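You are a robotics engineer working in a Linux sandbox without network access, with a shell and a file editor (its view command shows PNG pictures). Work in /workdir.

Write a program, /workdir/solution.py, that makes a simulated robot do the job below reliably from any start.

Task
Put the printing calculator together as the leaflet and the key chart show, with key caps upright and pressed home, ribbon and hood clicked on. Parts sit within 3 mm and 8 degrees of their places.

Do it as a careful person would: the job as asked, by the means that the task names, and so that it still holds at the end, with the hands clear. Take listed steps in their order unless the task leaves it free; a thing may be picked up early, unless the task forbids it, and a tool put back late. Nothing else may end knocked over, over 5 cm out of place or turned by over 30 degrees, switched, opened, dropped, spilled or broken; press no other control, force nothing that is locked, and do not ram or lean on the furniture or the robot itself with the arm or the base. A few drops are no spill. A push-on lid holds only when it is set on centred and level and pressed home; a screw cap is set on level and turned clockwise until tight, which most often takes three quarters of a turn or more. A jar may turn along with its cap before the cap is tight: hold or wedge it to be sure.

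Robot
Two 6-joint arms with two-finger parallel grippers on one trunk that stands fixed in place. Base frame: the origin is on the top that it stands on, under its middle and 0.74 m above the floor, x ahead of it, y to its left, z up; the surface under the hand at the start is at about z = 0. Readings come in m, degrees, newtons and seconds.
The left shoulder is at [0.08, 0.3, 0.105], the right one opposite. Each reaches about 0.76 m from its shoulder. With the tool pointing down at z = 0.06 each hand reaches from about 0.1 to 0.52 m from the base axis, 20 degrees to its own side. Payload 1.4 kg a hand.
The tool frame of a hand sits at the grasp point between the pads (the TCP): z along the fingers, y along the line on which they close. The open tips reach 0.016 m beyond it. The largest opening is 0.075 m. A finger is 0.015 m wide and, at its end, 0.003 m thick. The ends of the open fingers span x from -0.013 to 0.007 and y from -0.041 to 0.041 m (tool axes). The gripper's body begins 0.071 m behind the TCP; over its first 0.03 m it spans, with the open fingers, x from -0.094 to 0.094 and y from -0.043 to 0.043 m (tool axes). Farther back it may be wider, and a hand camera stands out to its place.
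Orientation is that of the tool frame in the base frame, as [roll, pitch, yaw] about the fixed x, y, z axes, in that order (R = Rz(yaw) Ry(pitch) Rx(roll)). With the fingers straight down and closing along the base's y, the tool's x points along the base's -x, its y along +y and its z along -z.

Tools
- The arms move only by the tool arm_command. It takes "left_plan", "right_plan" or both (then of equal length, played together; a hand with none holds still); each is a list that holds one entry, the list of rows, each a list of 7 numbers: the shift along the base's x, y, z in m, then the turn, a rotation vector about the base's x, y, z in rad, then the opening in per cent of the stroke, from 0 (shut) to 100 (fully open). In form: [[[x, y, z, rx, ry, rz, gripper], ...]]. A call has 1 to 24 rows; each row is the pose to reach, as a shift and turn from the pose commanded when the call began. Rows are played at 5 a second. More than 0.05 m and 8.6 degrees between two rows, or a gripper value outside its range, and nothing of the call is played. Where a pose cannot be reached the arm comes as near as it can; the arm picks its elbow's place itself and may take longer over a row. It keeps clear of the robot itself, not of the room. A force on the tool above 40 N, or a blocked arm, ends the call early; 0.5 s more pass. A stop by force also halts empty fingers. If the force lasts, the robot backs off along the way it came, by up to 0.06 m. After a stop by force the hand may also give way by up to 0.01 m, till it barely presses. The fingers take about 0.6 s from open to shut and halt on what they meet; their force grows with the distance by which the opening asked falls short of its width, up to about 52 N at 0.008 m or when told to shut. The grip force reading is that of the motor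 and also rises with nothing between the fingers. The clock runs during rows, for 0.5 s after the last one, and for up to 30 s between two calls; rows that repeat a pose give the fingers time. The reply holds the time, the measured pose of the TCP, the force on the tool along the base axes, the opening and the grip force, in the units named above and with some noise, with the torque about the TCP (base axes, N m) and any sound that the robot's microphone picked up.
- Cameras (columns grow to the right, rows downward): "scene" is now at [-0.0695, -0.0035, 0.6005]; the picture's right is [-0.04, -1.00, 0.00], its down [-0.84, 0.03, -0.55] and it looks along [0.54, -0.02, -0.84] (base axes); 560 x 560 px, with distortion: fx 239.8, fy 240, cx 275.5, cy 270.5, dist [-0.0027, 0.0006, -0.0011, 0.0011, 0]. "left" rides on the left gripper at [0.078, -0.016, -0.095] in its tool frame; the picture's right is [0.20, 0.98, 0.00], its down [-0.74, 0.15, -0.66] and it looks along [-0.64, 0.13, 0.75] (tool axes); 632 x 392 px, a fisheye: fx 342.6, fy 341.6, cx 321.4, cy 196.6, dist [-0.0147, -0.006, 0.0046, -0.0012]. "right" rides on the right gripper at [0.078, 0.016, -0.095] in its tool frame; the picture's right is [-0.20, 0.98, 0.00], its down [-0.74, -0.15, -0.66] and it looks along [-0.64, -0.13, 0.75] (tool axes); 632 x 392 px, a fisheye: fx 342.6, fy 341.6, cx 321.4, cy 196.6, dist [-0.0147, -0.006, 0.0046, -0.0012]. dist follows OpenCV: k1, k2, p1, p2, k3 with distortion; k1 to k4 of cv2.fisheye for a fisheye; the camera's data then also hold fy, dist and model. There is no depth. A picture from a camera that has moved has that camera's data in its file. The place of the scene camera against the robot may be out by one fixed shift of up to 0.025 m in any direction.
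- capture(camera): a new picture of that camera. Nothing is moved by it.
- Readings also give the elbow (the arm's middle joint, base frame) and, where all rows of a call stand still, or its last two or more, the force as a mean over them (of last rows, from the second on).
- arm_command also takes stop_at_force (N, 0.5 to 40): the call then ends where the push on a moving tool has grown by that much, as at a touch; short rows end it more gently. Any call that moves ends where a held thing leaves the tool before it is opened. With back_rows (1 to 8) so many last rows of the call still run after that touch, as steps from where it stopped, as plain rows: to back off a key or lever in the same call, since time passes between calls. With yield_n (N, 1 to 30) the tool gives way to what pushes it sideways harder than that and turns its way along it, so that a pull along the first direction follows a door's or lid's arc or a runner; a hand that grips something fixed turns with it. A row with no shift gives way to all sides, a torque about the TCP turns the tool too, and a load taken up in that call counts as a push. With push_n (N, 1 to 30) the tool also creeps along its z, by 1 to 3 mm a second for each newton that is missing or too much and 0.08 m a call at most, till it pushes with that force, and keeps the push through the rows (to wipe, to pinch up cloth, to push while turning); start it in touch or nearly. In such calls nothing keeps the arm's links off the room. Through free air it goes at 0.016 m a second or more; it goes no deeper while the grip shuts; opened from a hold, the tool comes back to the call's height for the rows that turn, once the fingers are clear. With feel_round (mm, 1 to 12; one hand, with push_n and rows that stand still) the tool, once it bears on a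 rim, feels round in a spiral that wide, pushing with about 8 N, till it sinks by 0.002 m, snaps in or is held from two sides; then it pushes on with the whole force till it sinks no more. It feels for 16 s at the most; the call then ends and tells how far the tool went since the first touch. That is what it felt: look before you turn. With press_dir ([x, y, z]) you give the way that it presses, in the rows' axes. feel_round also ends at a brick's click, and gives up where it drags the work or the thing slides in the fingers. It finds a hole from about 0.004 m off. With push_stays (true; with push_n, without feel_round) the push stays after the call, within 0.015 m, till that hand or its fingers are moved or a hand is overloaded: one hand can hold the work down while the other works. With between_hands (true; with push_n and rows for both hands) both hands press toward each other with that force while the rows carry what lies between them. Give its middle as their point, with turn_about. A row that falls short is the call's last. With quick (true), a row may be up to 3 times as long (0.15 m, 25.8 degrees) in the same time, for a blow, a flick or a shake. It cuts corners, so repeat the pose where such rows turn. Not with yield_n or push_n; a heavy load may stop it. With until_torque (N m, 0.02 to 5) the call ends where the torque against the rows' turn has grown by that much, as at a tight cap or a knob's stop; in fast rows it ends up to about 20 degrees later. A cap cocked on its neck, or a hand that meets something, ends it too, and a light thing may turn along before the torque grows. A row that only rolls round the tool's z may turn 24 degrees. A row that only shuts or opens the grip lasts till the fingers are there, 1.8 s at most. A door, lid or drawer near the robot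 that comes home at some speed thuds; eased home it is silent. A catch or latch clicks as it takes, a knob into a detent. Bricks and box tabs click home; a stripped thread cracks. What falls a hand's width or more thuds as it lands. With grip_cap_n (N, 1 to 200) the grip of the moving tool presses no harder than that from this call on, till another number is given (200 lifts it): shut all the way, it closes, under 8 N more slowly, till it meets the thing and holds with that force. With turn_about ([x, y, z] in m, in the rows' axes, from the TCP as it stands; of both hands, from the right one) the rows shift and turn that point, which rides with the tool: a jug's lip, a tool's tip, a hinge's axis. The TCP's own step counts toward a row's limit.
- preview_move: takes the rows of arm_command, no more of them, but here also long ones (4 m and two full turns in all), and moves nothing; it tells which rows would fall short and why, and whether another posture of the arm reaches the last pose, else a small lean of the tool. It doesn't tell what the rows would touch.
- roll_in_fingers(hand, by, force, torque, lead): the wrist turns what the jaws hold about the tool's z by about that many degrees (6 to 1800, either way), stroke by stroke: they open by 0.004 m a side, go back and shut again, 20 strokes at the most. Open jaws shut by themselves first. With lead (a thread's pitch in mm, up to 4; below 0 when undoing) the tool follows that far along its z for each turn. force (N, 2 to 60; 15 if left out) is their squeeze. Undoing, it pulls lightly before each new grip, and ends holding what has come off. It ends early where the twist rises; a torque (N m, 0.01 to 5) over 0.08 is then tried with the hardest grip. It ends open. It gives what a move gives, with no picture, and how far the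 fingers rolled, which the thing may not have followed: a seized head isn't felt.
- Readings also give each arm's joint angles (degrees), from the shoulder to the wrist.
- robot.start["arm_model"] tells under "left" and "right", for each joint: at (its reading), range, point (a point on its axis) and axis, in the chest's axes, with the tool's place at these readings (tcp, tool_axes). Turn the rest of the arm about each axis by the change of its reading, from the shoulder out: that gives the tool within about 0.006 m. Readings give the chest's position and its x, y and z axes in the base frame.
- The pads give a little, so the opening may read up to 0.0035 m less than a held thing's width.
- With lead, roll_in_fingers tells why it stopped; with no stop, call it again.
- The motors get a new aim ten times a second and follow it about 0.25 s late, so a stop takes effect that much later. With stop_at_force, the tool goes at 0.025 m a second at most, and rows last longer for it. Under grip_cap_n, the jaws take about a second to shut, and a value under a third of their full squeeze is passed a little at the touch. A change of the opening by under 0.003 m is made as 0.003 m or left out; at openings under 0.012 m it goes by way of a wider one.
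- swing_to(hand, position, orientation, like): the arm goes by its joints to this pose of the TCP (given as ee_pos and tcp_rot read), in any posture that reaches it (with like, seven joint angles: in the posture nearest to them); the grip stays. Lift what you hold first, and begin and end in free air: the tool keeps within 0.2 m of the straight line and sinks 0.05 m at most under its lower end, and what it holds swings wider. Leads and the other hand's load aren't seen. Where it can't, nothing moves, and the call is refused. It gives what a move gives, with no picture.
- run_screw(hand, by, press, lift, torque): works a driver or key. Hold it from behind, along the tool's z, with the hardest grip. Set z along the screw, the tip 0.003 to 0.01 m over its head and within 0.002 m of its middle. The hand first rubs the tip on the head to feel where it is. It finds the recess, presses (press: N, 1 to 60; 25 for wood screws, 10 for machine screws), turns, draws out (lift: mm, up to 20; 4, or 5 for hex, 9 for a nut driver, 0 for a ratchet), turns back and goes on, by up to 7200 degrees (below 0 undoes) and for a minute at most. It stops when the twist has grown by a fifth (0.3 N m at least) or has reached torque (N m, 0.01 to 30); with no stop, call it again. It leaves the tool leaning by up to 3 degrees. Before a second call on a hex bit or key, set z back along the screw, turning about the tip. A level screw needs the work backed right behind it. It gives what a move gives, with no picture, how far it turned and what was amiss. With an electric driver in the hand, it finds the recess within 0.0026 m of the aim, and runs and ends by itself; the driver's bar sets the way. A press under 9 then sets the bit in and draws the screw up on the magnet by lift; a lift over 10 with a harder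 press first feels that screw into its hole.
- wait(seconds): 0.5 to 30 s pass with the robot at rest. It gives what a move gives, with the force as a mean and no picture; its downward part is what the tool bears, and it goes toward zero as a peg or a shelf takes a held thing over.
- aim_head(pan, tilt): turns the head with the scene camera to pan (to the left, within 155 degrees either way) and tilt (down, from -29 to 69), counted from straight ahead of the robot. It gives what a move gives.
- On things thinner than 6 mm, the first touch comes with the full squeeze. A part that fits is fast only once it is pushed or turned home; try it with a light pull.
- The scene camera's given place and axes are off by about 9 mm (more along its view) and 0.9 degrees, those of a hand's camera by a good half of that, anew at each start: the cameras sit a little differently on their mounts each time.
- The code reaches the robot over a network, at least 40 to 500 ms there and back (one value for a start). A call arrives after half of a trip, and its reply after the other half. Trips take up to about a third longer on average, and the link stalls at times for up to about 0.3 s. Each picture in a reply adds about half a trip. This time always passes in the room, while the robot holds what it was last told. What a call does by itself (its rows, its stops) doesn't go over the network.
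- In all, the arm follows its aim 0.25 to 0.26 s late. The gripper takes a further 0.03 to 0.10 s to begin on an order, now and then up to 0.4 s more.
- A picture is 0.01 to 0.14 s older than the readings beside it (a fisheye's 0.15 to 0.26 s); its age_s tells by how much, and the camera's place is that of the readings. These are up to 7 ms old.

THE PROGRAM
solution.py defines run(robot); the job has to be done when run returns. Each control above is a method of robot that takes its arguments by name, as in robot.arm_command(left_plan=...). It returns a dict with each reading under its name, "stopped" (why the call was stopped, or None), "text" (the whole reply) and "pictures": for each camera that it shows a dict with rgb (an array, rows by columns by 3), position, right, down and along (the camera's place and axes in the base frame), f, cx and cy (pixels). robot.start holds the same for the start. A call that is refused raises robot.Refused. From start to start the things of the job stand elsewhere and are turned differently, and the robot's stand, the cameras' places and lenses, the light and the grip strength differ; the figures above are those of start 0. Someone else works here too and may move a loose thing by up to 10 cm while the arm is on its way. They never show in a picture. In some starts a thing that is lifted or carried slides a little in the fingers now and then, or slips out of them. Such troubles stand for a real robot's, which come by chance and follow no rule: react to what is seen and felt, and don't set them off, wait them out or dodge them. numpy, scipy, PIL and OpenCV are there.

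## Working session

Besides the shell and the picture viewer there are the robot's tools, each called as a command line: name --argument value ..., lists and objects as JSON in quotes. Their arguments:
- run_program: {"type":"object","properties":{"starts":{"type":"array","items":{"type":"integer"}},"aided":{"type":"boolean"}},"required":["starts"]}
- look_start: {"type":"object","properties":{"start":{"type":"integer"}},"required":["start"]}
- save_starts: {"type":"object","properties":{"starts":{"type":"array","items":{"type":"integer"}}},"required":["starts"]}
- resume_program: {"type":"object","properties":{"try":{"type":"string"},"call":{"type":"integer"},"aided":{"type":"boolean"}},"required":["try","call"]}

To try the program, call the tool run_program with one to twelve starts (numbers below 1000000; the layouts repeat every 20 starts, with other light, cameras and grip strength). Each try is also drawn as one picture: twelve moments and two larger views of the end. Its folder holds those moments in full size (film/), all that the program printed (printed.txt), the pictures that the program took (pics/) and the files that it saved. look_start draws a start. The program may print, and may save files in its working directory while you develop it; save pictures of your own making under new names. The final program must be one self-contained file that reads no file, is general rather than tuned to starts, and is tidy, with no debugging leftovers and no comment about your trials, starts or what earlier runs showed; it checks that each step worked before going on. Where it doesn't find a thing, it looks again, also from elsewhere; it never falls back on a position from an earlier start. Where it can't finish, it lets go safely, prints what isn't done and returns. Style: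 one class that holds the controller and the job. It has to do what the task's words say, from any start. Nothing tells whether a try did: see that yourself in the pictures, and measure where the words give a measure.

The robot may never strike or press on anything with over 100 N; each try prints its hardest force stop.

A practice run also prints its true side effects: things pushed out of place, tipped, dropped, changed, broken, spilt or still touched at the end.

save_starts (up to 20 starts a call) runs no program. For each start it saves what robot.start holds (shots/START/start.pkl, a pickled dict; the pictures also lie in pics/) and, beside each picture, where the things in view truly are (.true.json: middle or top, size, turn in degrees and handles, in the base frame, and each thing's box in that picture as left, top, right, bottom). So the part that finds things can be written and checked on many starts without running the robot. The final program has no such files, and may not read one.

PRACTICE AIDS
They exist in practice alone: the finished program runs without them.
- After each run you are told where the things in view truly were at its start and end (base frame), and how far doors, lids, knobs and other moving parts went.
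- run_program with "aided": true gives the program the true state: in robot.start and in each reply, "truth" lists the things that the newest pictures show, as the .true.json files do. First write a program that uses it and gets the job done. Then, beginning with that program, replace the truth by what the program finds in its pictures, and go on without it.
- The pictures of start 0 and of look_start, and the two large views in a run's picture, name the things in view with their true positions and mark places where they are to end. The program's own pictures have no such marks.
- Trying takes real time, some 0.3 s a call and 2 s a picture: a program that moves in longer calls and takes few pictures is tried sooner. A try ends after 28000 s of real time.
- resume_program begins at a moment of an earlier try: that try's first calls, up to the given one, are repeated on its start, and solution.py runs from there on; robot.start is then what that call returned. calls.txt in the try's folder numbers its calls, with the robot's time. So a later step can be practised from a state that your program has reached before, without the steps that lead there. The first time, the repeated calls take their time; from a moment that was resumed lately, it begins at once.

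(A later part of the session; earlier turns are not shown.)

```bash
cd /workdir && cat src/c_shapes.py src/d_spot.py
```

```text
# ---------------------------------------------------------------- the things

TRAY_FLOOR = 4.0
DECK = 50.0
BOARD_FOOT = 134.0
KEY_CHART = (('7', '8', '9', '-'), ('4', '5', '6', '+'), ('1', '2', '3', 'T'), (None, '0', None, None))
KEY_COLUMNS = (52.0, 21.0, -10.0, -50.0)
KEY_ROWS = ((-12.0, 44.0), (-43.0, 38.0), (-74.0, 32.0), (-105.0, 26.0))
KEY_COLOURS = {'-': (205, 45, 45), '+': (45, 95, 205), 'T': (50, 170, 90)}
STEM_PLATE, STEM_TOP = 6.45, 14.0
PAD = np.array([0.8, 0.0, 8.1])  # in the tool frame: the middle of where the finger tips hold a thing
TIP = np.array([4.0, 0.0, 13.1])  # and where the shut fingers press
WIDEST = 75.0

WHITE, CREAM, BLACK, STEEL = (225, 225, 225), (230, 225, 190), (30, 32, 38), (150, 152, 155)
INKY = (150, 55, 60)
CASE, KEYPAD, FINGER, GROUND = (125, 145, 160), (48, 50, 60), (22, 24, 24), (125, 115, 95)


UNDERLINE = (1.0, -3, -4.7, 3, -4.7)
SOCKET = [(3.2, -1.7, -1.7, 1.7, -1.7, 1.7, 1.7, -1.7, 1.7, -1.7, -1.7, 1.7, 1.7)]
PRINTS = {
    '0': [(1.3, 0, 4.6, 1.8, 3.7, 2.6, 1.4, 2.6, -1.4, 1.8, -3.7, 0, -4.6, -1.8, -3.7, -2.6, -1.4, -2.6, 1.4,
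           -1.8, 3.7, 0, 4.6)],
    '1': [(1.3, -2.4, 3, 0.2, 4.5, 0.2, -4.5), (1.1, -2.6, -4.6, 2.8, -4.6)],
    '2': [(1.3, -2.5, 2.7, -1.7, 4.1, 0, 4.6, 1.8, 4, 2.4, 2.3, 1.5, 0.3, -1.6, -2.4, -2.7, -4.5, 2.7, -4.5)],
    '3': [(1.3, -2.5, 2.8, -1.6, 4.2, 0, 4.6, 1.8, 4, 2.4, 2.4, 1.5, 0.7, -0.6, 0.1, 1.7, -0.5, 2.7, -2.2, 2, -4,
           0, -4.6, -1.8, -4.1, -2.7, -2.6)],
    '4': [(1.2, 1.6, -4.6, 1.6, 4.5, -3, -2.2, 3.1, -2.2)],
    '5': [(1.3, 2.3, 4.5, -2, 4.5, -2.3, 0.1, 0.3, 1.2, 2.1, 0.3, 2.7, -1.7, 2, -3.8, 0, -4.6, -1.8, -4.1, -2.6, -2.9)],
    '6': [(1.1, 1.9, 3.9, 0.2, 4.9, -1.4, 4, -2.1, 1.2, -1.6, -1.6, 0.1, -2.6, 1.6, -2, 2.2, -0.2, 1.6, 1.5, 0.2, 2.1,
           -2, 0.8), UNDERLINE],
    '7': [(1.3, -2.7, 4.5, 2.7, 4.5, 0.9, 1.3, -0.3, -1.7, -0.7, -4.6)],
    '8': [(1.1, 0, 1.3, -1.9, 2.4, -1.7, 4.2, 0, 4.9, 1.7, 4.2, 1.9, 2.4, 0, 1.3, -2.1, 0.2, -1.9, -1.9, 0, -2.6,
           1.9, -1.9, 2.1, 0.2, 0, 1.3), UNDERLINE],
    '9': [(1.1, -1.9, -1.6, -0.2, -2.6, 1.4, -1.7, 2.1, 1.1, 1.6, 3.9, -0.1, 4.9, -1.6, 4.3, -2.2, 2.5, -1.6, 0.8,
           -0.2, 0.2, 2, 1.5), UNDERLINE],
    '-': [(2.2, -3.7, 0, 3.7, 0)],
    '+': [(2.2, -3.7, 0, 3.7, 0), (2.2, 0, -3.7, 0, 3.7)],
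    'T': [(2, -3.8, 4.3, 3.8, 4.3), (2.4, 0, 4, 0, -4.2)],
    'ribbon': [(1.2, -6, 2.5, -6, -2.5), (1.2, -3.5, -2.5, -3.5, 2.5, 0.2, -2.5, 0.2, 2.5), (1.2, 2.8, 2.5, 2.8, -2.5),
               (1.2, 6.2, 2.5, 3.2, 0, 6.4, -2.5)],
    'hood': [(3.7, -30, 0, 30, 0)],
}


def block(xs, ys, zs):
    return [(x, y, z) for x in xs for y in ys for z in zs]


def square(x, y, half, *levels):
    return block((x - half, x + half), (y - half, y + half), levels)


def calculator_model():
    solids = [solid(block((4.65, 127.8), (-81.45, 81.45), (0, DECK)), CASE),
              solid(block((-123.7, -120.3), (-76.3, 76.3), (0, 19.7)), CASE),
              solid(block((51.15, 58.8), (-29.8, 29.8), (DECK, DECK + 8.8)), (110, 110, 112)),
              solid(square(35, 0, 2.9, DECK, DECK + 6.3), STEEL, spacing=1.5)]
    cheek = ((-123.7, 0), (-123.7, 26.1), (4.65, 48.4), (4.65, 0))
    rail = ((-2.85, 0), (2.85, 0), (-2.85, 5.1), (2.85, 5.1), (-0.5, 7.5), (0.5, 7.5))
    prong = ((10.9, 23.5), (4.7, 23.5), (4.7, 32), (8.4, 38.8), (10.9, 38.8))
    for s in (1, -1):
        fork = (s * 30.7, s * 34.4)
        solids += [solid([(x, s * y, z) for x, z in cheek for y in (76.3, 81.45)], CASE),
                   solid([(x, s * 53.45 + y, DECK + z) for x in (16.8, 61.1) for y, z in rail], BLACK, 0.8),
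                   solid(block((96.1, 117.9), fork, (DECK, DECK + 23.5)), STEEL, 0.75)]
        solids += [solid([(107 + t * x, y, DECK + z) for x, z in prong for y in fork], STEEL, 0.75) for t in (1, -1)]
    for (x, z), keys in zip(KEY_ROWS, KEY_CHART):
        solids.append(solid(block((x - 15.5, x + 16.65), (-76.3, 76.3), (0, z)), KEYPAD, 0.3))
        for y, key in zip(KEY_COLUMNS, keys):
            if key:
                peg = square(x, y, 2.76, z + STEM_PLATE, z + 12.6) + square(x, y, 1.9, z + STEM_TOP)
                solids += [solid(square(x, y, 5.4, z, z + STEM_PLATE), STEEL, 0.2, 2.1), solid(peg, STEEL, 0.6, 2)]
    return model_of(solids)


def finger_rings(opening, side):
    """Cross-sections of a finger in the tool frame, from its tip to its root."""
    rings = ((13.1, -5.4, 7.0, -0.2, 2.75), (-13.6, -28.6, 6.85, 0.65, 7.5),
             (-50.8, -62.8, 6.7, 3.3, 23.1), (-62.0, -62.8, 6.7, 3.3, 23.1))
    return [block((x0, x1), (side * (opening / 2 + y0), side * (opening / 2 + y1)), (z,))
            for z, x0, x1, y0, y1 in rings]


def hand_model(opening):
    solids = [solid(block((-90, 12), (-65, 65), (-100, -62)), FINGER, 1, 0)]
    for side in (1, -1):
        rings = finger_rings(opening, side)
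        solids += [solid(a + b, FINGER, 1) for a, b in zip(rings, rings[1:])]
    return model_of(solids, backdrop=(120, 120, 120))


def cylinder(radius, half, sides):
    angles = np.linspace(0, 2 * np.pi, sides, endpoint=False)
    return [(radius * np.cos(a), y, radius * np.sin(a)) for a in angles for y in (-half, half)]


def room_model():
    """What the hand has to stay off: the table, and the boards that lean behind the calculator."""
    board = [(x, y, z) for x, z in ((BOARD_FOOT, 0), (BOARD_FOOT + 230, 400), (900, 0)) for y in (-900, 900)]
    floor = block((-900, 900), (-900, 900), (-50, 0))
    return model_of([solid(corners, GROUND, spacing=0) for corners in (board, floor)])


@lru_cache(maxsize=None)
def hand_points(*openings):
    """Points under the gripper's body, and on the fingers at these openings, in the tool frame."""
    body = [grid(spread(94, 11.75), spread(60, 15), [-71]), grid(spread(48, 12) - 40, spread(60, 15), [-62])]
    return np.vstack(body + [hand_model(min(opening, WIDEST)).points for opening in openings])


def clearance(points, scene, least=15.0):
    """How far, up to least, the points stay from the bodies of a scene, which lists (model, pose)."""
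    for model, T in scene:
        local = apply(inv(T), points)
        for body in model.solids:
            near = local[((local - body.centre) ** 2).sum(1) < (body.radius + least) ** 2]
            least = (near @ body.planes[:, :3].T + body.planes[:, 3]).max(1).min(initial=least)
    return least


def freedom(T, openings, scene):
    """A score for how well a hand at T stays off each thing of a scene."""
    points = apply(T, hand_points(*openings))
    free = np.array([clearance(points, [thing], 6) for thing in scene])
    return 12 - 2 * (6 - free).sum() if free.min() > -1 else -np.inf


def box(size, colour):
    half = np.array(size) / 2 - 0.2
    return solid(block(*zip(-half, half)), colour, 0.55, min(size) / 8.5)


def spool(y):
    return solid([(x, y + z, 7.3) for x, _, z in cylinder(7.2, 1, 16)[::2]] + [(0, y, 7.4)], KEY_COLOURS['-'], 1, 2)


def part_of(name, size, colour, foot, symmetry, solids=None, **handling):
    """A part's own frame lies at its middle, turned as it is to sit on the calculator.

    tips: how far above its underside the fingers end; hover: a height over its seat at which it touches nothing;
    entry: the height at which it stands when it misses its mount; gate: a height at which it has passed between
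    guides on its way down; press: the force that clicks it on; squeeze: the grip's force; rides: how far it
    rides up between the fingers as they shut.
    """
    half = np.array(size) / 2
    return Record(name=name, half=half, colour=colour, kind=(size, colour), symmetry=symmetry, marks=PRINTS.get(name),
                  model=model_of(solids or [box(size, colour)], shadowed=True), turn=np.eye(4),
                  seat=shifted(*foot) @ shifted(z=half[2]), fitted=False, disturbed=False, last_seen=None,
                  tried=[], searches=0, **{'gate': None, 'rolls': False, 'squeeze': 200, 'rides': 0, **handling})


def parts_in_order():
    ribbon = [box((22, 56, 15), KEYPAD), spool(17), spool(-17)]
    roll = [solid(cylinder(24, 28, 36), WHITE, 0.8, 4), solid(cylinder(4, 40, 12), BLACK, 0.8, 2)]
    parts = [part_of('ribbon', (22, 56, 15), INKY, (35, 0, DECK), 360, ribbon,
                     label=(5, 8), tips=6, hover=17, entry=7, press=24),
             part_of('hood', (52, 120, 24), CREAM, (39, 0, DECK), 180,
                     label=(8, 42), tips=10, hover=23, entry=7.5, press=24),
             part_of('roll', (48, 56, 48), WHITE, (107, 0, DECK + 3.8), 180, roll,
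                     tips=17, hover=41, entry=10, gate=26, press=0, squeeze=30, rolls=True)]
    for (x, z), keys in zip(KEY_ROWS, KEY_CHART):
        parts += [part_of(key, (17, 50 if key == '0' else 17, 13), KEY_COLOURS.get(key, WHITE), (x, y, z + 7),
                          {'+': 90, '-': 180, '0': 180}.get(key, 360),
                          label=(6.5, 6), tips=4, hover=13, entry=6.8, press=14, rides=1.8)
                  for y, key in zip(KEY_COLUMNS, keys) if key]
    return parts


def postures(part):
    """Stand-ins for a part that has tumbled: its bare shape, flat and on its side; turn is the part's own frame."""
    shapes = []
    for turn in (np.eye(4), turned(y=90)):
        half, colour = np.abs(turn[:3, :3]) @ part.half, part.model.solids[0].tones.max(0)
        bare = dict(half=half, turn=turn, colour=colour, model=model_of([box(2 * half, colour)], shadowed=True))
        shapes.append(Record(**{**vars(part), **({} if part.rolls else bare), 'marks': None}))
    return shapes[:1] if part.rolls else shapes


def grasps_on(shape, leans, tips):
    """Ways to take a shape: the tool in its frame, the width between the pads, and how awkward each is."""
    yaws, tilts = ((90, -90), (0, 12, 24)) if shape.rolls else ((0, 90, -90, 180), (0,))
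    for yaw, lean, tilt, tip in grid(yaws, leans, tilts, tips):
        height = 5 * np.cos(np.radians(lean)) + 6.2 * np.sin(np.radians(abs(lean))) + tip - shape.half[2]
        width = 2 * shape.half[0 if yaw % 180 else 1]
        if width < WIDEST - 15:
            grasp = turned(y=-tilt) @ shifted(z=height) @ downward(yaw, lean) @ shifted(*-PAD)
            yield grasp, width, 0.15 * (abs(lean) + tilt) + 0.03 * abs(yaw) + tip - tips[0]


def work_left(shape, T):
    """A score for what is still to be done about a part after its stand-in is let go at T, just above a tray."""
    T = T @ shape.turn
    upward = T[2, :3] / np.abs(shape.half @ shape.turn[:3, :3])
    if shape.rolls:
        upward = np.array([0, T[2, 1], 0.3])
    _, second, first = np.argsort(np.abs(upward))
    unsure = 12 * abs(upward[second] / upward[first])
    if first == 2 and upward[2] > 0:
        return unsure + 0.1 * abs((heading(T) + shape.symmetry / 2) % shape.symmetry - shape.symmetry / 2)
    on_end = first == 1 and shape.half[1] > 20
    return unsure + (120 if on_end else 80 if first == 2 else 40 + 15 * abs(T[0, 2]))
# ---------------------------------------------------------------- finding loose parts

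def flattened(view, T, half, step):
    """The pixels of a patch in the plane z = 0 of a pose in the camera; its x runs up and its y to the left."""
    x, y = np.meshgrid(-spread(half[0], step), -spread(half[1], step), indexing='ij')
    points = apply(T, np.dstack([x, y, 0 * x]))
    return points, project(view, points)


def print_image(marks, half, step, blur):
    """Strokes, each a width and a run of points (to the right, upward), as ink on a patch."""
    fine = np.zeros([round(2 * h / step + 1) * 4 for h in half], np.uint8)
    for width, *path in marks:
        points = (np.reshape(path, (-1, 2)) * [1, -1] / step * 4 + np.array(fine.shape[::-1]) / 2 - 0.5) * 16
        cv2.polylines(fine, [np.round(points).astype(np.int32)], False, 255, round(width / step * 4), cv2.LINE_AA, 4)
    ink = cv2.resize(fine, None, fx=0.25, fy=0.25, interpolation=cv2.INTER_AREA).astype(np.float32)
    return cv2.GaussianBlur(ink, (0, 0), sigmaX=blur[1], sigmaY=blur[0])


def fine_detail(image):
    return image - cv2.GaussianBlur(image, (0, 0), 3.2)


def print_match(view, T, part, margin=(1.5, 1.5), step=0.5):
    """How well the top of a thing at T shows the part's print, and the pose near T that centres the print."""
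    pixels = flattened(view, T @ shifted(z=part.half[2]), np.add(part.label, margin), step)[1]
    blur = [1.1 / max(norm(np.diff(pixels, axis=axis), axis=2).mean(), 0.1) for axis in (0, 1)]
    patch = fine_detail(np.log(sample(view.rgb, pixels).mean(2) + 14))
    ink = fine_detail(print_image(part.marks, part.label, step, blur)) * (1 if min(part.colour) < 128 else -1)
    scores = cv2.matchTemplate(patch, ink, cv2.TM_CCOEFF_NORMED)
    return scores.max(), T @ shifted(*(margin - step * np.array(np.unravel_index(scores.argmax(), scores.shape))))


def print_matches(view, T, parts):
    """For each part, how well a thing at T shows its print, and the turn at which it does."""
    return {part.name: max((print_match(view, T @ turned(z=turn), part)[0], turn)
                           for turn in range(0, 360, 90 if part.half[0] == part.half[1] else 180)) for part in parts}


def tint(rgb):
    """Colour on a scale where hue counts for more than light and shade."""
    level = np.log(np.add(rgb, 14.0))
    return 3 * level - 2 * level.mean(-1, keepdims=True)


def plan_view(view, level, hiding, step=2.0):
    """A level around the camera as seen from straight above, and where it is in plain sight."""
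    middle = shifted(*inv(view.frame)[:2, 3], level)
    points, pixels = flattened(view, view.frame @ middle, (300, 300), step)
    coarse = unit(points[::2, ::2])
    hidden = (cast(hiding, coarse.reshape(-1, 3))[2] >= 0).reshape(coarse.shape[:2])
    hidden = cv2.resize(cv2.dilate(hidden.astype(np.uint8), None), points.shape[:2])
    known = inside(view, pixels, 1) & (hidden == 0) & (apply(inv(view.room), points)[..., 0] < BOARD_FOOT)
    return Record(middle=middle, step=step, tint=tint(sample(view.rgb, pixels)), known=known)


def blobs(plan, part, count):
    """Poses at which something of the part's size and colour stands out from the ground on every side."""
    image = np.dstack([plan.known * (plan.tint @ unit(tint(part.colour) - tint(GROUND))), plan.known]).astype('f4')
    size, centre = plan.known.shape, (np.array(plan.known.shape) - 1) / 2
    length = np.round(1.6 * part.half[:2] / plan.step).astype(int)
    reach = np.round(np.add.outer(part.half[:2], [-6, 0.5 * part.half[2] + 6]) / plan.step).astype(int)
    yaws = np.arange(0, 90, 45) if length[0] == length[1] else np.arange(0, 180, 15)
    scores = []
    for yaw in yaws:
        turn = cv2.getRotationMatrix2D(centre, -float(yaw), 1)
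        squared = cv2.warpAffine(image, turn, size)
        strips = np.array([[np.roll(blurred, sign * offset, axis) for offset in reach[axis]]
                           for axis, blurred in enumerate((cv2.blur(squared, (length[1], 5)),
                                                           cv2.blur(squared, (5, length[0])))) for sign in (1, -1)])
        means, seen = strips[..., 0] / (strips[..., 1] + 1e-6), (strips[..., 1] > 0.25).all(1)
        contrasts = np.where(seen, np.tanh(means[:, 0] - means[:, 1]), 0.2)
        score = np.where(seen.sum(0) > 2, contrasts.min(0) + contrasts.mean(0) / 2, 0)
        scores.append(cv2.warpAffine(score.astype('f4'), turn, size, flags=cv2.WARP_INVERSE_MAP))
    best, found = cv2.GaussianBlur(np.max(scores, 0), (0, 0), 1.5), []
    while len(found) < count and best.max() > 0.15:
        row, column = np.unravel_index(best.argmax(), size)
        yaw = yaws[np.argmax([score[row, column] for score in scores])]
        found.append(plan.middle @ shifted(*(centre - [row, column]) * plan.step) @ turned(z=yaw))
        cv2.circle(best, (int(column), int(row)), int(1.3 * reach[:, 1].min()), 0, -1)
    return found


RESTING = (10, 10, 1, 0.003, 0.003, 0.2)


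def poses_near(T, doubt):
    return around(T, spread(doubt, doubt / 7), spread(doubt, doubt / 7), yaw=spread(12, 6))


def outline_near(view, part, guess, doubt, slack=RESTING):
    """Fits the outline of the part's kind to something that rests within doubt of a guess in the camera."""
    starts = [search(view, part.model, T, poses_near(T, doubt), view.hiding, 1, 1.5)[0]
              for T in around(guess, yaw=(-30, 0, 30) if part.half[0] == part.half[1] else (0,))]
    starts += search(view, part.model, guess, poses_near(guess, doubt / 3), view.hiding, 1, 1.5)
    return best_of(fit(view, part.model, T, view.hiding, slack, (4, 3)) for T in starts)


def locate(view, part, guess, candidates, slack):
    """The part's pose in the camera: of the outlines that fit near a guess, the one that also shows its print."""
    starts = [guess] + search(view, part.model, guess, candidates, view.hiding, 2, 1.5)
    if part.marks:
        starts.append(print_match(view, guess, part, np.round(0.4 * part.half[:2]) + 4)[1])
    fits = [fit(view, part.model, T, view.hiding, slack, (4, 3), guess) for T in starts]
    for found in fits:
        found.match = print_match(view, found.pose, part)[0] if part.marks else found.share
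    return max(fits, key=lambda found: found.share + 2 * found.match)


def misread(view, part, found, parts):
    """Whether a thing that was located as the part plainly shows another print, or the print turned."""
    alike = [other for other in parts if other.kind == part.kind and part.marks]
    return any(match > max(0.6, found.match + 0.1) for match, _ in print_matches(view, found.pose, alike).values())


def identify(view, kind, guess):
    """The sighting of a thing near the guess, with what it reads as among parts of one kind; or None."""
    found = outline_near(view, kind[0], view.frame @ guess, 8 + 0.3 * kind[0].half.max())
    if found.share < 0.45 or found.count < 25:
        return None
    matches = {kind[0].name: (found.share, 0)}
    if kind[0].marks:
        matches = print_matches(view, found.pose, kind)
        part = max(kind, key=lambda p: matches[p.name])
        T = found.pose @ turned(z=matches[part.name][1])
        found = locate(view, part, T, poses_near(T, 4), RESTING)
        matches = print_matches(view, found.pose, kind)
    best = max(matches.values())[0]
    if found.share < 0.5 or best < 0.55:
        return None
    return Record(pose=inv(view.frame) @ found.pose, shape=kind[0], matches=matches, best=best,
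                  trust=best - norm(found.pose[:3, 3]) / 1500)


def sightings_in(view, parts, earlier):
    """Everything in a picture that looks like one of the parts, or lies where one was seen earlier."""
    plan, kinds, sightings = plan_view(view, TRAY_FLOOR + 10, view.hiding), {}, []
    for part in parts:
        kinds.setdefault(part.kind, []).append(part)
    for key, kind in kinds.items():
        for guess in [s.pose for s in earlier if s.shape.kind == key] + blobs(plan, kind[0], len(kind) + 4):
            sightings.append(identify(view, kind, shifted(z=TRAY_FLOOR + kind[0].half[2] - guess[2, 3]) @ guess))
    return distinct(filter(None, sightings))


def distinct(sightings):
    """Of sightings at one spot, the most trustworthy."""
    kept = []
    for new in sorted(sightings, key=lambda s: -s.trust):
        if all(clearance(new.pose[None, :3, 3], [(old.shape.model, old.pose)]) > 3 for old in kept):
            kept.append(new)
    return kept


# ---------------------------------------------------------------- finding parts that have tumbled

TUMBLED = (5, 5, 5, 0.25, 0.25, 0.25)


def suspects(view, part, ground, known):
    """Places, on the table or on the calculator, where something shaped like the part lies in any posture."""
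    plan, eye, found = plan_view(view, 30, view.hiding[:1] + known), inv(view.frame)[:3, 3], []
    for shape in [part] + postures(part):
        for blob in blobs(plan, shape, 14):
            sight = unit(blob[:3, 3] - eye)
            depth = cast(ground, sight[None] @ view.frame[:3, :3].T)[0][0] + (shape.half[2] + 2) / sight[2]
            guess = view.frame @ pose(blob[:3, :3], eye + min(depth, 500) * sight)
            found.append(outline_near(view, shape, guess, 6 + 0.3 * shape.half.max(), TUMBLED))
    places = []
    for outline in sorted(found, key=lambda f: -f.share):
        place = apply(inv(view.frame), outline.pose[:3, 3])
        if outline.share > 0.5 and outline.count > 15 and all(norm(place - other) > 15 for other in places):
            places.append(place)
    return places


def fit_across(views, shape, T, slack):
    """Fits a pose against the calculator to several pictures, one after the other."""
    doubt, shares = np.diag(np.square(slack)), []
    for view in views:
        found = fit(view, shape.model, view.frame @ T, view.hiding, doubt, (5, 3))
        T = inv(view.frame) @ found.pose
        doubt = np.linalg.inv(np.linalg.inv(doubt) + found.information / 2) + np.diag(np.repeat([0.7, 0.01], 3) ** 2)
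        shares.append(found.share * min(1, found.count / 20))
    return Record(shape=shape, pose=T, share=np.mean(shares))


def faces_shown(views, part, T):
    """How well a part at T shows its print on top, or its socket underneath."""
    underside, matches = Record(half=part.half, marks=SOCKET, colour=WHITE, label=(6, 6)), [0.35]
    for view in views if part.marks else ():
        seen = view.frame @ T
        facing = -unit(seen[:3, 3]) @ seen[:3, 2]
        if facing > 0.2:
            matches.append(print_matches(view, seen, [part])[part.name][0])
        elif facing < -0.2:
            matches.append(print_match(view, seen @ turned(y=180), underside)[0])
    return np.mean(matches)


def tumbled_pose(views, part, place):
    """The stand-in, and its pose, that best explain pictures of a part that lies anyhow at a place."""
    view, fits = views[0], []
    tilt = min(30, 300 / part.half.max())
    tilts = [np.eye(4)] + [turned(z=towards) @ turned(y=tilt) @ turned(z=-towards) for towards in range(0, 360, 60)]
    for shape in postures(part):
        flat = shifted(*place[:2], TRAY_FLOOR / 2 + shape.half[2])
        starts = [(shifted(*place) @ T, TUMBLED) for T in tilts] + [(flat, (5, 5, 2, 0.01, 0.01, 0.25))]
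        for start, slack in starts if place[2] < flat[2, 3] + 12 else starts[:-1]:
            for yaw in np.arange(0, 90 if shape.half[0] == shape.half[1] else 180, 22.5):
                T = view.frame @ start @ turned(z=yaw)
                T = search(view, shape.model, T, poses_near(T, 5 + 0.2 * shape.half.max()), view.hiding, 1, 1.5)[0]
                fits.append(fit_across(views, shape, inv(view.frame) @ T, slack))
                fits[-1].merit = fits[-1].share + 0.12 * (start is flat)
    choices = [Record(shape=Record(**{**vars(f.shape), 'turn': turn}), pose=f.pose, share=f.share,
                      merit=f.merit + 0.4 * faces_shown(views, part, f.pose @ turn))
               for f in sorted(fits, key=lambda f: -f.merit)[:10]
               for turn in (f.shape.turn, f.shape.turn @ turned(y=180))]
    return max(choices, key=lambda choice: choice.merit)
```

```bash
cd /workdir && cat src/a_geometry.py src/b_vision.py
```

```text
"""Puts the printing calculator together: ribbon, hood, paper roll, then the key caps row by row.

Lengths are in mm and poses are 4x4 matrices. Places are given in the calculator's frame: the
origin lies on the table under its body, x points to its back, y to its left and z up.
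"""
from functools import lru_cache
from types import SimpleNamespace as Record

import cv2
import numpy as np
from scipy.spatial import ConvexHull
from scipy.spatial.transform import Rotation

# ---------------------------------------------------------------- poses

UP = np.array([0.0, 0.0, 1.0])
norm = np.linalg.norm


def unit(v):
    return v / (norm(v, axis=-1, keepdims=True) + 1e-12)


def pose(rotation=None, position=(0, 0, 0)):
    T = np.eye(4)
    if rotation is not None:
        T[:3, :3] = rotation
    T[:3, 3] = position
    return T


def inv(T):
    return pose(T[:3, :3].T, -T[:3, :3].T @ T[:3, 3])


def apply(T, points):
    return np.asarray(points, float) @ T[:3, :3].T + T[:3, 3]


def rotation_of(vector):
    return cv2.Rodrigues(np.array(vector, float))[0]


def vector_of(T):
    return Rotation.from_matrix(T[:3, :3]).as_rotvec()


def turned(x=0.0, y=0.0, z=0.0):
    """The pose that turns by so many degrees about the fixed x, y and z axes."""
    return pose(Rotation.from_euler('xyz', [x, y, z], degrees=True).as_matrix())


def shifted(x=0.0, y=0.0, z=0.0):
    return pose(None, (x, y, z))


def downward(yaw=0.0, lean=0.0):
    """A tool that points down, with its camera on the near side and its fingers leaning away from it."""
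    return turned(y=180 - lean, z=yaw)


def twist(step):
    return pose(rotation_of(step[3:]), step[:3])


def twists(steps):
    T = np.tile(np.eye(4), (len(steps), 1, 1))
    T[:, :3, :3], T[:, :3, 3] = Rotation.from_rotvec(steps[:, 3:]).as_matrix(), steps[:, :3]
    return T


def untwist(T):
    return np.r_[T[:3, 3], vector_of(T)]


def stepped(T, step):
    """T shifted, and turned about its own origin, along the axes of the frame that it is given in."""
    return pose(rotation_of(step[3:]) @ T[:3, :3], T[:3, 3] + step[:3])


def step_between(start, end):
    return np.r_[end[:3, 3] - start[:3, 3], vector_of(end @ inv(start))]


def gap_between(start, end):
    """Distance in mm and angle in degrees."""
    step = step_between(start, end)
    return norm(step[:3]), np.degrees(norm(step[3:]))


def line(start, end, pace):
    """Evenly spaced poses that lead from start to end, at most pace apart."""
    distance, angle = gap_between(start, end)
    count = int(max(distance / pace, angle / 7.5)) + 1
    return [stepped(start, step_between(start, end) * (k + 1) / count) for k in range(count)]


def heading(T):
    return np.degrees(np.arctan2(T[1, 0], T[0, 0]))


def grid(*axes):
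    return np.stack(np.meshgrid(*axes, indexing='ij'), -1).reshape(-1, len(axes)).astype(float)


def spread(half, step):
    return np.arange(-half, half + step / 2, step)


def around(T, x=(0,), y=(0,), z=(0,), yaw=(0,)):
    """T with every combination of these shifts and turns, along its own axes."""
    return T @ twists(grid(x, y, z, [0], [0], np.radians(yaw)))


# ---------------------------------------------------------------- arm kinematics

JOINTS = [0, 1, 3, 4, 5, 6]
JOINT_STIFFNESS = np.repeat([80e3, 10e3], 3)  # N mm per radian


def chain_of(model, chest):
    return Record(zero=np.radians(model['at'])[JOINTS],
                  limits=np.radians(model['range'])[JOINTS],
                  points=(np.array(model['point'])[JOINTS] + chest) * 1000,
                  axes=unit(np.array(model['axis'], float)[JOINTS]),
                  tool=pose(Rotation.from_matrix(np.transpose(model['tool_axes'])).as_matrix(),
                            (np.array(model['tcp']) + chest) * 1000))


def forward(chain, joints):
    """The tool's pose in the base frame, and its Jacobian."""
    T, axes, points = np.eye(4), [], []
    for axis, point, angle in zip(chain.axes, chain.points, joints - chain.zero):
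        axes.append(T[:3, :3] @ axis)
        points.append(apply(T, point))
        R = rotation_of(axis * angle)
        T = T @ pose(R, point - R @ point)
    T = T @ chain.tool
    return T, np.vstack([np.cross(axes, T[:3, 3] - points).T, np.transpose(axes)])


def solve_joints(chain, goal, guess=None):
    """Joint angles for a pose, and the degrees left to the nearest limit (below 0: out of reach)."""
    joints, weight = np.array(chain.zero if guess is None else guess), np.repeat([1.0, 200.0], 3)
    for _ in range(25):
        T, J = forward(chain, joints)
        error, J = step_between(T, goal) * weight, J * weight[:, None]
        if norm(error) < 0.05:
            room = np.minimum(joints - chain.limits[:, 0], chain.limits[:, 1] - joints)
            return joints, np.degrees(room.min())
        change = J.T @ np.linalg.solve(J @ J.T + 10 * np.eye(6), error)
        joints += change * min(1, 0.5 / np.abs(change).max())
    return joints, -90.0


def error_basis(chain, joints):
    """How joint offsets, the arm's footing, the hand's seating and sag move the tool off its reading."""
    T, J = forward(chain, joints)
    footing = np.eye(6)
    footing[:3, 3:] = np.cross(np.eye(3), T[:3, 3] - chain.points[0]).T
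    return np.hstack([J, footing, np.kron(np.eye(2), T[:3, :3]), J[:, 1:4] * J[2, 1:4] / 1000])


ERROR_SPREAD = np.r_[[0.035] * 6, 25, 25, 4, 0.01, 0.01, 0.04, [2] * 3, [0.01] * 3, [0.06] * 3]


# ---------------------------------------------------------------- cameras

GAMMA = 1.8


def view_of(picture):
    axes = np.transpose([picture['right'], picture['down'], picture['along']])
    rgb = picture['rgb'].astype(np.float32)
    return Record(rgb=cv2.GaussianBlur(rgb, (0, 0), 0.6),
                  light=cv2.GaussianBlur(255 * (rgb / 255) ** GAMMA, (0, 0), 0.6),
                  focal=np.array([picture['f'], picture.get('fy', picture['f'])]),
                  centre=np.array([picture['cx'], picture['cy']]),
                  dist=np.array(picture.get('dist', [0.0] * 4)),
                  fisheye=picture.get('model') == 'fisheye',
                  read=pose(Rotation.from_matrix(axes).as_matrix(), np.array(picture['position']) * 1000))


def distortion(view, t):
    k, t2 = view.dist, t * t
    return 1 + t2 * (k[0] + t2 * (k[1] + (t2 * (k[2] + t2 * k[3]) if view.fisheye else 0)))


def project(view, points):
    r = np.hypot(points[..., 0], points[..., 1]) + 1e-9
    t = np.arctan2(r, points[..., 2]) if view.fisheye else r / np.maximum(points[..., 2], 1e-3)
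    return points[..., :2] * (t * distortion(view, t) / r)[..., None] * view.focal + view.centre


def rays(view, pixels):
    m = (pixels - view.centre) / view.focal
    t = d = norm(m, axis=-1) + 1e-9
    for _ in range(4):
        t = d / distortion(view, t)
    t = t if view.fisheye else np.arctan(t)
    return np.concatenate([m * (np.sin(t) / d)[..., None], np.cos(t)[..., None]], -1)


def inside(view, pixels, margin=4):
    return ((pixels > margin) & (pixels < np.array(view.rgb.shape[1::-1]) - 1 - margin)).all(-1)


def sample(image, pixels, kind=cv2.INTER_LINEAR):
    pixels = pixels.astype(np.float32)
    return cv2.remap(image, pixels[..., 0], pixels[..., 1], kind, borderMode=cv2.BORDER_REPLICATE)


def camera_mount(s):
    """Where a hand's camera is meant to sit in the tool frame; s is 1 on the left and -1 on the right."""
    axes = np.transpose([[0.2029 * s, 0.9792, 0], [-0.7384, 0.153 * s, -0.6568], [-0.6431, 0.1333 * s, 0.7541]])
    return pose(Rotation.from_matrix(axes).as_matrix(), (78, -16.2 * s, -95.2))


# ---------------------------------------------------------------- edge models

def solid(corners, colour, shade=0.5, spacing=3.0):
    """A convex body with points along its edges; shade is the brightness of its sides against its top."""
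    corners = np.array(corners, float)
    hull = ConvexHull(corners)
    planes, face = np.unique(np.round(hull.equations, 4) + 0.0, axis=0, return_inverse=True)
    points, along = [], []
    for i, (triangle, neighbours) in enumerate(zip(hull.simplices, hull.neighbors)):
        for k in range(3):
            if spacing and neighbours[k] > i and face[neighbours[k]] != face[i]:
                a, b = corners[np.delete(triangle, k)]
                count = round(norm(b - a) / spacing)
                points += [a + (b - a) * (j + 1) / (count + 1) for j in range(count)]
                along += [unit(b - a)] * count
    centre = corners.mean(0)
    return Record(corners=corners, planes=planes, centre=centre, radius=norm(corners - centre, axis=1).max(),
                  tones=np.outer(shade + (1 - shade) * np.clip(planes[:, 2], 0, 1), colour),
                  points=np.reshape(points, (-1, 3)), along=np.reshape(along, (-1, 3)))


def model_of(solids, backdrop=None, shadowed=False):
    """Bodies that move as one; the top of a shadowed model may look darker than its sides."""
    return Record(solids=solids, backdrop=backdrop, shadowed=shadowed,
                  points=np.vstack([s.points for s in solids]), along=np.vstack([s.along for s in solids]))


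def cast(scene, directions):
    """Depth, tone and index of what the rays meet first; a scene lists (model, pose in the camera)."""
    count = len(directions)
    depth, tone, which = np.full(count, np.inf), np.full((count, 3), np.nan), np.full(count, -1)
    for index, (model, T) in enumerate(scene):
        eye, local = inv(T)[:3, 3], directions @ T[:3, :3]
        for body in model.solids:
            c = body.centre - eye
            i = np.flatnonzero(c @ c - (local @ c) ** 2 < body.radius ** 2)
            if not len(i):
                continue
            slope = local[i] @ body.planes[:, :3].T + 1e-12
            t = -(body.planes[:, :3] @ eye + body.planes[:, 3]) / slope
            entries = np.where(slope < 0, t, -np.inf)
            entry = entries.max(1)
            hit = (entry > 0) & (entry < np.where(slope > 0, t, np.inf).min(1)) & (entry < depth[i])
            depth[i[hit]], tone[i[hit]], which[i[hit]] = entry[hit], body.tones[entries.argmax(1)[hit]], index
    return depth, tone, which


def visible_edges(view, model, T, others=()):
    """The edge points that should show plainly: model point, pixel, normal and expected change of colour."""
    scene = [(model, T), *others]
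    points = apply(T, model.points)
    i = np.flatnonzero(inside(view, project(view, points)) & (points[:, 2] > 10))
    i = i[cast(scene, unit(points[i]))[0] > norm(points[i], axis=1) - 0.7]
    distance, pixels = norm(points[i], axis=1), project(view, points[i])
    tangent = (project(view, points[i] + 0.1 * model.along[i] @ T[:3, :3].T) - pixels) / 0.1
    normal = unit(tangent)[:, ::-1] * [1, -1]
    across = pixels[:, None] + normal[:, None] * np.array([[-2.4], [-0.4], [0.4], [2.4]])
    depth, tone, which = cast(scene, rays(view, across).reshape(-1, 3))
    depth, tone, which = depth.reshape(-1, 4), tone.reshape(-1, 4, 3), which.reshape(-1, 4)
    if model.backdrop is not None:
        tone[which < 0] = model.backdrop
    unknown = np.isnan(tone[:, 1:3, 0]).any(1)
    tone = np.nan_to_num(tone, nan=-100)
    change = tone[:, 2] - tone[:, 1]
    size = norm(change, axis=1)
    crease = (which[:, 1:3] == 0).all(1) & (norm(unit(tone[:, 1]) - unit(tone[:, 2]), axis=1) < 0.01)
    alone = norm(tone[:, 0] - tone[:, 1], axis=1) + norm(tone[:, 3] - tone[:, 2], axis=1) < 0.6 * size
    strong = unknown | (size > norm(tone[:, 2] + tone[:, 1], axis=1) / 8)
    sideways = norm(tangent, axis=1) * distance > 0.3 * view.focal[0]
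    covered = ((which > 0) & (depth < distance[:, None] - 1)).any(1)
    keep = alone & strong & sideways & ~covered
    return Record(points=model.points[i[keep]], pixels=pixels[keep], normal=normal[keep],
                  change=(unit(change) * ~(unknown | crease & model.shadowed)[:, None])[keep])


def edge_peaks(view, edges, reach):
    """Offsets and contrasts of the three strongest picture edges across each model edge."""
    offsets = spread(reach + 1.5, 0.5)
    line = edges.pixels[:, None] + edges.normal[:, None] * offsets[:, None]
    side = 1.2 * edges.normal[:, None, ::-1] * [1, -1]
    profile = sum(sample(view.light, line + k * side, cv2.INTER_CUBIC) for k in (-1, 0, 1)) / 3
    slope = profile[:, 4:] - profile[:, :-4]
    level = np.maximum((profile[:, 4:] + profile[:, :-4]).mean(2) / 510, 0.004) ** (1 / GAMMA)
    response = np.where(edges.change.any(1)[:, None], (slope * edges.change[:, None]).sum(2), norm(slope, axis=2))
    contrast = response / (np.sqrt(3) * GAMMA * level ** (GAMMA - 1) * (255 * level + 14))
    a, b, c = response[:, :-2], response[:, 1:-1], response[:, 2:]
    contrast = np.where((b > a) & (b >= c) & (contrast[:, 1:-1] > 0.11), contrast[:, 1:-1], 0)
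    at = offsets[3:-3] + np.clip(0.25 * (a - c) / np.minimum(a - 2 * b + c, -1e-6), -0.5, 0.5)
    best = np.argsort(-contrast, axis=1)[:, :3]
    return np.take_along_axis(at, best, 1), np.take_along_axis(contrast, best, 1)


def fit(view, model, T, others=(), slack=(20, 20, 20, 0.1, 0.1, 0.1), reaches=(8, 3), prior=None):
    """Refines a model's pose in the camera; slack is how far it may lie off the prior, in its own axes."""
    prior = T if prior is None else prior
    stiffness = np.diag(1 / np.square(slack)) if np.ndim(slack) == 1 else np.linalg.inv(slack)
    for reach in reaches:
        edges = visible_edges(view, model, T, others)
        if len(edges.points) < 6:
            return Record(pose=T, share=0.0, count=0, information=stiffness)
        at, contrast = edge_peaks(view, edges, reach)
        rows = np.arange(len(at))
        for scale in np.geomspace(0.7 * reach, 0.7, 7):
            points = apply(T, edges.points)
            pixels = project(view, points)
            pull = np.transpose([((project(view, points + 0.01 * axis) - pixels) * edges.normal).sum(1) / 0.01
                                 for axis in T[:3, :3].T])
            J = np.hstack([pull, np.cross(edges.points, pull)])
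            error = at - ((pixels - edges.pixels) * edges.normal).sum(1)[:, None]
            weight = 2 * np.minimum(contrast, 0.5) / (1 + (error / scale) ** 2) ** 2
            best = weight.argmax(1)
            error, weight = error[rows, best], weight[rows, best]
            information = J.T @ (J * weight[:, None])
            T = T @ twist(np.linalg.solve(information + stiffness,
                                          J.T @ (weight * error) - stiffness @ untwist(inv(prior) @ T)))
    good = (np.abs(error) < 1) & (weight > 0)
    return Record(pose=T, share=good.mean(), count=good.sum(), information=information)


def search(view, model, T, candidates, others=(), count=3, blur=2.0):
    """Of many poses near T, those that bring the model's edges best onto the picture's."""
    edges = visible_edges(view, model, T, others)
    if len(edges.points) < 6:
        return [T]
    few = slice(None, None, len(edges.points) // 200 + 1)
    grey = np.log(cv2.GaussianBlur(view.rgb.mean(2), (0, 0), blur) + 14)
    slope = np.dstack(np.gradient(grey)[::-1])
    pixels = project(view, edges.points[few] @ candidates[:, :3, :3].transpose(0, 2, 1) + candidates[:, None, :3, 3])
    across, sign = (sample(slope, pixels) * edges.normal[few]).sum(2), np.sign(edges.change[few].sum(1))
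    score = np.clip(np.where(sign == 0, np.abs(across) / 2, across * sign), -0.1 / blur, 0.2 / blur).mean(1)
    found = []
    for _ in range(count):
        best = score.argmax()
        found.append(candidates[best])
        score[np.abs(pixels[:, ::5] - pixels[best, ::5]).mean((1, 2)) < 2 * blur] = -np.inf
    return found


def best_of(fits):
    return max(fits, key=lambda f: f.share)
```

```bash
cd /workdir && cat scratch/dev.py scratch/e7.py scratch/slip.py tools/lg.py tools/st.py tools/nt.sh tools/sv.py; ls runs/022_start110; head -60 runs/022_start110/printed.txt
```

```text
# ================= development only
import pickle, time, traceback
np.set_printoptions(suppress=True,linewidth=220,precision=2)
K=np.repeat([1,57.3],3)
def show(T): return f'{T[:3,3]} {Rotation.from_matrix(T[:3,:3]).as_euler("xyz",degrees=True)}'
NAMES=dict(zero='0',one='1',two='2',three='3',four='4',five='5',six='6',seven='7',eight='8',nine='9',plus='+',minus='-',total='T',printer='hood',paper='roll',ribbon='ribbon')
class Spy:
    def __init__(s,robot):
        s.robot=robot; s.start=robot.start; s.Refused=robot.Refused; s.log=[]; s.n=0; s.views=[]; s.note=lambda *a:0
    def __getattr__(s,name):
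        f=getattr(s.robot,name)
        def call(**k):
            s.n+=1
            if s.n>MAXCALLS: raise KeyboardInterrupt
            r=f(**k); s.log.append((s.n,name,k,r))
            extra=[l for l in r['text'].split('\n') if not l.startswith(('left_','right_','chest','head','clock','left joints','right joints','truth','stops so far'))] if name=='arm_command' else []
            if r['stopped'] or extra: s.note('   #',name,str(r['stopped'])[:150],str(extra)[:300])
            return r
        return call
LAST=[0]; MAXCALLS=1000
_locate,_sightings_in,_fit=locate,sightings_in,fit
def locate(view,part,guess,*a):
    r=LAST[0]=_locate(view,part,guess,*a); view.located=r; view.name=part.name; view.guess=guess; return r
def sightings_in(view,*a):
    r=_sightings_in(view,*a); view.fresh=[Record(**{**vars(s),'shape':s.shape.name}) for s in r]; return r
def fit(view,model,*a,**k):
    r=_fit(view,model,*a,**k)
    if len(model.solids)>20 and r.share>=getattr(view,'found',r).share: view.found=r
    return r
def spied(robot,body):
    spy=Spy(robot); job=CalculatorAssembly(spy); look=job.look; t0=time.process_time()
    def seen(arm):
        v=look(arm); v.n=spy.n; v.hand=arm.hand; v.eye=arm.eye; v.opening=job.opening(arm); v.kin=v.frame; v.held=arm.held and arm.held.part.name; v.fitted=[p.name for p in job.parts if p.fitted]; v.by=traceback.extract_stack()[-2].name; v.world=job.world
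        spy.views.append(v)
        if len(spy.views)>3: spy.views[-4]=slim(spy.views[-4])
        return v
    slim=lambda v:v if isinstance(v,dict) else {k:x for k,x in vars(v).items() if k not in('rgb','light','hiding')}
    job.look=seen; job.spy=spy
    try: body(job)
    finally:
        print('calls',spy.n,'pictures',len(spy.views),'cpu',round(time.process_time()-t0),'clock',job.readings['clock'])
        pickle.dump(dict(start=spy.start,log=spy.log,views=[slim(v) for v in spy.views],world=job.world),open('log.pkl','wb'))
def body(job):
    notes=open('notes.txt','w'); spy=job.spy
    def note(*a): print(spy.n,*a,file=notes,flush=True)
    spy.note=note
    def wrap(name,after):
        f=getattr(job,name)
        def g(*a,**k):
            try: r=f(*a,**k)
            except Setback as e: note('!!',name,e); raise
            after(r,*a); return r
        setattr(job,name,g)
    V=lambda:spy.views[-1]
    Q=lambda:'q %.2f %.2f'%(V().located.share,V().located.match)
    R=lambda:'reg %.2f %d'%(V().found.share,V().found.count) if hasattr(V(),'found') else 'noreg'
    def yl(T): return '%.0f/%.0f'%(np.degrees(np.arctan2(-T[0,1],T[1,1])),np.degrees(np.arctan2(np.cross(T[:3,1],UP)@T[:3,2],-T[2,2])))
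    def planned(h): return h and f'{h.arm.hand[0]}{yl(h.grasp)} spare {h.spare} merit {h.merit:.0f}'
    wrap('plan_fitting',lambda r,p,s:note('== plan',p.name,planned(r),show(s)))
    wrap('plan_setting_down',lambda r,p,sh,s:note('== move',p.name,planned(r),show(s@sh.turn),r and f'tool {yl(s@r.grasp)} -> {yl(r.target@r.grasp)} at {r.target[:3,3]} left {work_left(sh,r.target):.0f}'))
    wrap('scan',lambda r,*a:note('scan',' '.join('%s:%.2f'%(max(s.matches,key=s.matches.get),s.best) for s in r)))
    wrap('pick_up',lambda r,h:note('picked',Q(),untwist(h.in_hand@h.grasp)[[0,2,4]]*[1,1,57],round(job.opening(h.arm),1)))
    wrap('watch',lambda r,h:note('  off',step_between(h.part.seat,r.part)*K,'inhand',untwist(inv(r.tool)@r.part@h.grasp)[[0,1,2,4]]*[1,1,1,57],Q(),R(),'F',job.readings[h.arm.hand+'_ft_force']))
    wrap('feel_depth',lambda r,h,v:note('  felt',step_between(h.part.seat,v.part)[:3]))
    wrap('press_home',lambda r,a,p:note('  pressed',r)); wrap('press_with_tips',lambda r,h:note('!! tips',job.clicked))
    wrap('creep',lambda r,a,s,l:l>24.5 and note('  mode c'))
    wrap('move_frame',lambda r,T:note('FRAME',show(T)))
    wrap('set_on',lambda *a:0); wrap('approach',lambda *a:0); wrap('set_down',lambda r,h,T:note('set down',T[:3,3]))
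    wrap('sits_right',lambda r,v,p:note('seen' if p.fitted else 'sits',p.name,r,step_between(p.seat,inv(v.frame)@LAST[0].pose)*K,'q %.2f %.2f'%(LAST[0].share,LAST[0].match),R()))
    for name,after in (('suspects',lambda r:note('suspects',[p.round().tolist() for p in r])),('tumbled_pose',lambda r:note('tumbled %.2f %.2f'%(r.share,r.merit),show(r.pose@r.shape.turn)))):
        def g(*a,f=globals()[name],after=after): r=f(*a); after(r); return r
        globals()[name]=g
    try: tweak(job); job.assemble()
    except BaseException as e: print('FAILED',repr(e)); note(traceback.format_exc())
def run(robot): spied(robot,body)
def tweak(job): pass
SLIPS=None
def tweak(job):
    spy=job.spy; rng=np.random.default_rng(int(spy.start['left_ee_pos'][0]*1e5)+SALT)
    todo=list(SLIPS or rng.choice(list('789-456+123T0'),3,replace=False)); command=job.command
    plan={str(n):(rng.choice(['carry','carry','creep']),rng.uniform(0.2,1)) for n in todo}
    def slipping(arm,steps,**k):
        h=arm.held; by=[f.name for f in traceback.extract_stack()]
        if h and h.part.name in plan and plan[h.part.name][0] in by:
            where,share=plan.pop(h.part.name); steps=steps[:max(1,int(len(steps)*share*(0.6 if where=='creep' else 1)))]
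            rows=job.rows(arm,steps+steps[-1:]*3)
            for r in rows[arm.hand+'_plan'][0][-3:]: r[6]=min(100,(h.width+8)/.75)
            spy.arm_command(**rows); spy.note('TWEAK slip',h.part.name,where,round(share,2))
            spy.arm_command(**{arm.hand+'_plan':[[[0,0,.02,0,0,0,min(100,(h.width+8)/.75)]]*2]})
            return command(arm,[np.zeros(6)]*6)
        return command(arm,steps,**k)
    job.command=slipping
SALT=0
import sys,pickle,glob,functools; sys.path.insert(0,'/workdir'); sys.path.insert(0,'/workdir/tools')
from solution import *; from mont import mont
@functools.lru_cache(None)
def load(run):
    d=pickle.load(open(glob.glob(f'/workdir/runs/{run}/log.pkl')[0],'rb')); d['by']={e[0]:e for e in d['log']}; d['run']=run; return d
def runs(pat): return [p.split('/')[-2] for p in sorted(glob.glob(f'/workdir/runs/{pat}/log.pkl'),key=lambda p:(p.split('/')[-2][:3],int(p.split('start')[-1].split('/')[0])))]
def raw(d,n): return list(d['by'][n][3]['pictures'].values())[0]
def restore(d,m):
    v=view_of(raw(d,m['n'])); vars(v).update({k:x for k,x in m.items()}); v.hiding=[(hand_model(m['opening']),m['eye'])]; return v
def bright(rgb): return np.ascontiguousarray((255*(np.clip(rgb[:,:,::-1],0,255)/255.)**.75).astype('u1'))
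def truth(d,n):
    """true poses (calculator frame) from an aided reply"""
    t0={x['name'].split()[0]:x for x in d['start']['truth']}; o=np.array(t0['ribbon']['centre'][:2])*1000+[10,285]
    return {NAMES[t['name'].split()[0]]:shifted(*(np.array(t['centre'][:2])*1000-o),np.mean(t['foot_top_z'])*1000)@turned(z=t['yaw']+90) for t in (d['by'][n][3]['truth'] if n else d['start']['truth']) if t['name'].split()[0] in NAMES and 'tray' not in t['name']}
def label(im,s): cv2.putText(im,s,(4,14),0,0.5,(0,255,255),1); return im
"""st.py RUN: one line per start: tries per part, and anything unusual"""
import sys,glob,re
for f in sorted(glob.glob(f'/workdir/runs/{sys.argv[1]}_*/notes.txt'),key=lambda p:int(p.split('start')[-1].split('/')[0])):
    out=[];odd=[];n=0;plan=''
    for l in open(f):
        w=l.split()
        if '== plan' in l: plan=w[4]; n=0
        if ' mode ' in l: n+=1
        if ' sits ' in l: out.append(f"{w[2]}{'' if w[3]=='True' else '!'}:{plan[0]}{plan.split('/')[-1]}"+(f"c{n}" if n else ''))
        if '!!' in l or '== move' in l or 'TWEAK' in l or 'pop' in l or 'thud' in l or 'FRAME' in l and int(w[0])>20 or 'Error' in l or ' # ' in l and 'snap' not in l: odd.append(re.sub(' +',' ',l.strip())[:200])
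    print(f.split('/')[-2],' '.join(out)); [print('     ',o) for o in odd[:int(sys.argv[2]) if len(sys.argv)>2 else 12]]
#!/bin/bash
# nt.sh run from to
awk -v a=$2 -v b=$3 '$1>=a && $1<=b' /workdir/runs/$1/notes.txt | grep -v ' mode \|scan' | sed 's/  */ /g; s/\[ /[/g' | cut -c1-165
"""sv.py [-z] run n,n,n [run n,n ...]: hand views with the fitted models drawn in"""
import sys; sys.path.insert(0,'/workdir/tools')
from lg import *
C=calculator_model(); P={p.name:p for p in parts_in_order()}
def draw(d,m,zoom=0,marks=True):
    v=restore(d,m); k=3 if zoom else 1
    im=cv2.resize(bright(raw(d,m['n'])['rgb']),None,fx=k,fy=k,interpolation=cv2.INTER_CUBIC)
    def dots(model,T,col,hid):
        for q in visible_edges(v,model,T,hid).pixels: cv2.circle(im,tuple(int(x) for x in (q+.5)*k),1 if zoom else 0,col,-1)
    hid=list(v.hiding)
    if marks:
        if m['by']!='scan' and 'located' in m: dots(P[m['name']].model,m['located'].pose,(0,255,0),hid); hid.append((P[m['name']].model,m['located'].pose))
        if 'found' in m: dots(C,m['found'].pose,(255,255,0),hid+[(P[n].model,v.frame@P[n].seat) for n in m['fitted']])
        for s in m.get('fresh',[]): dots(P[s.shape].model,v.frame@s.pose,(0,255,0) if s.best>.65 else (0,0,255),hid)
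    if zoom:
        c=(project(v,m['located'].pose[:3,3] if m['by']!='scan' and 'located' in m else apply(m['eye'],[0,0,12]))*k).astype(int); im=im[max(0,c[1]-160):c[1]+160,max(0,c[0]-210):c[0]+210]
    return label(np.ascontiguousarray(im[::-1,::-1]),f"{d['run']} {m['n']} {m['by']}")
if __name__=='__main__':
    a=sys.argv[1:]; zoom=a[0]=='-z'; a=a[zoom:]; ims=[]
    for r,ns in zip(a[::2],a[1::2]):
        d=load(r); ns=[int(x) for x in ns.split(',')]
        ims+=[draw(d,m,zoom) for m in d['views'] if m['n'] in ns]
    mont(ims,3 if zoom else 2,'/workdir/scratch/o.png')
calls.txt
film
film.png
log.pkl
notes.txt
pics
printed.txt
solution.py
setback: roll has slipped out of the fingers
setback: roll is not to be found within reach
setback: roll is not to be found within reach
setback: roll could not be fitted
not done, still to be fitted: roll 7 8 9 - 4 5 6 + 1 2 3 T 0
calls 588 pictures 137 cpu 495 clock 1301.4
```

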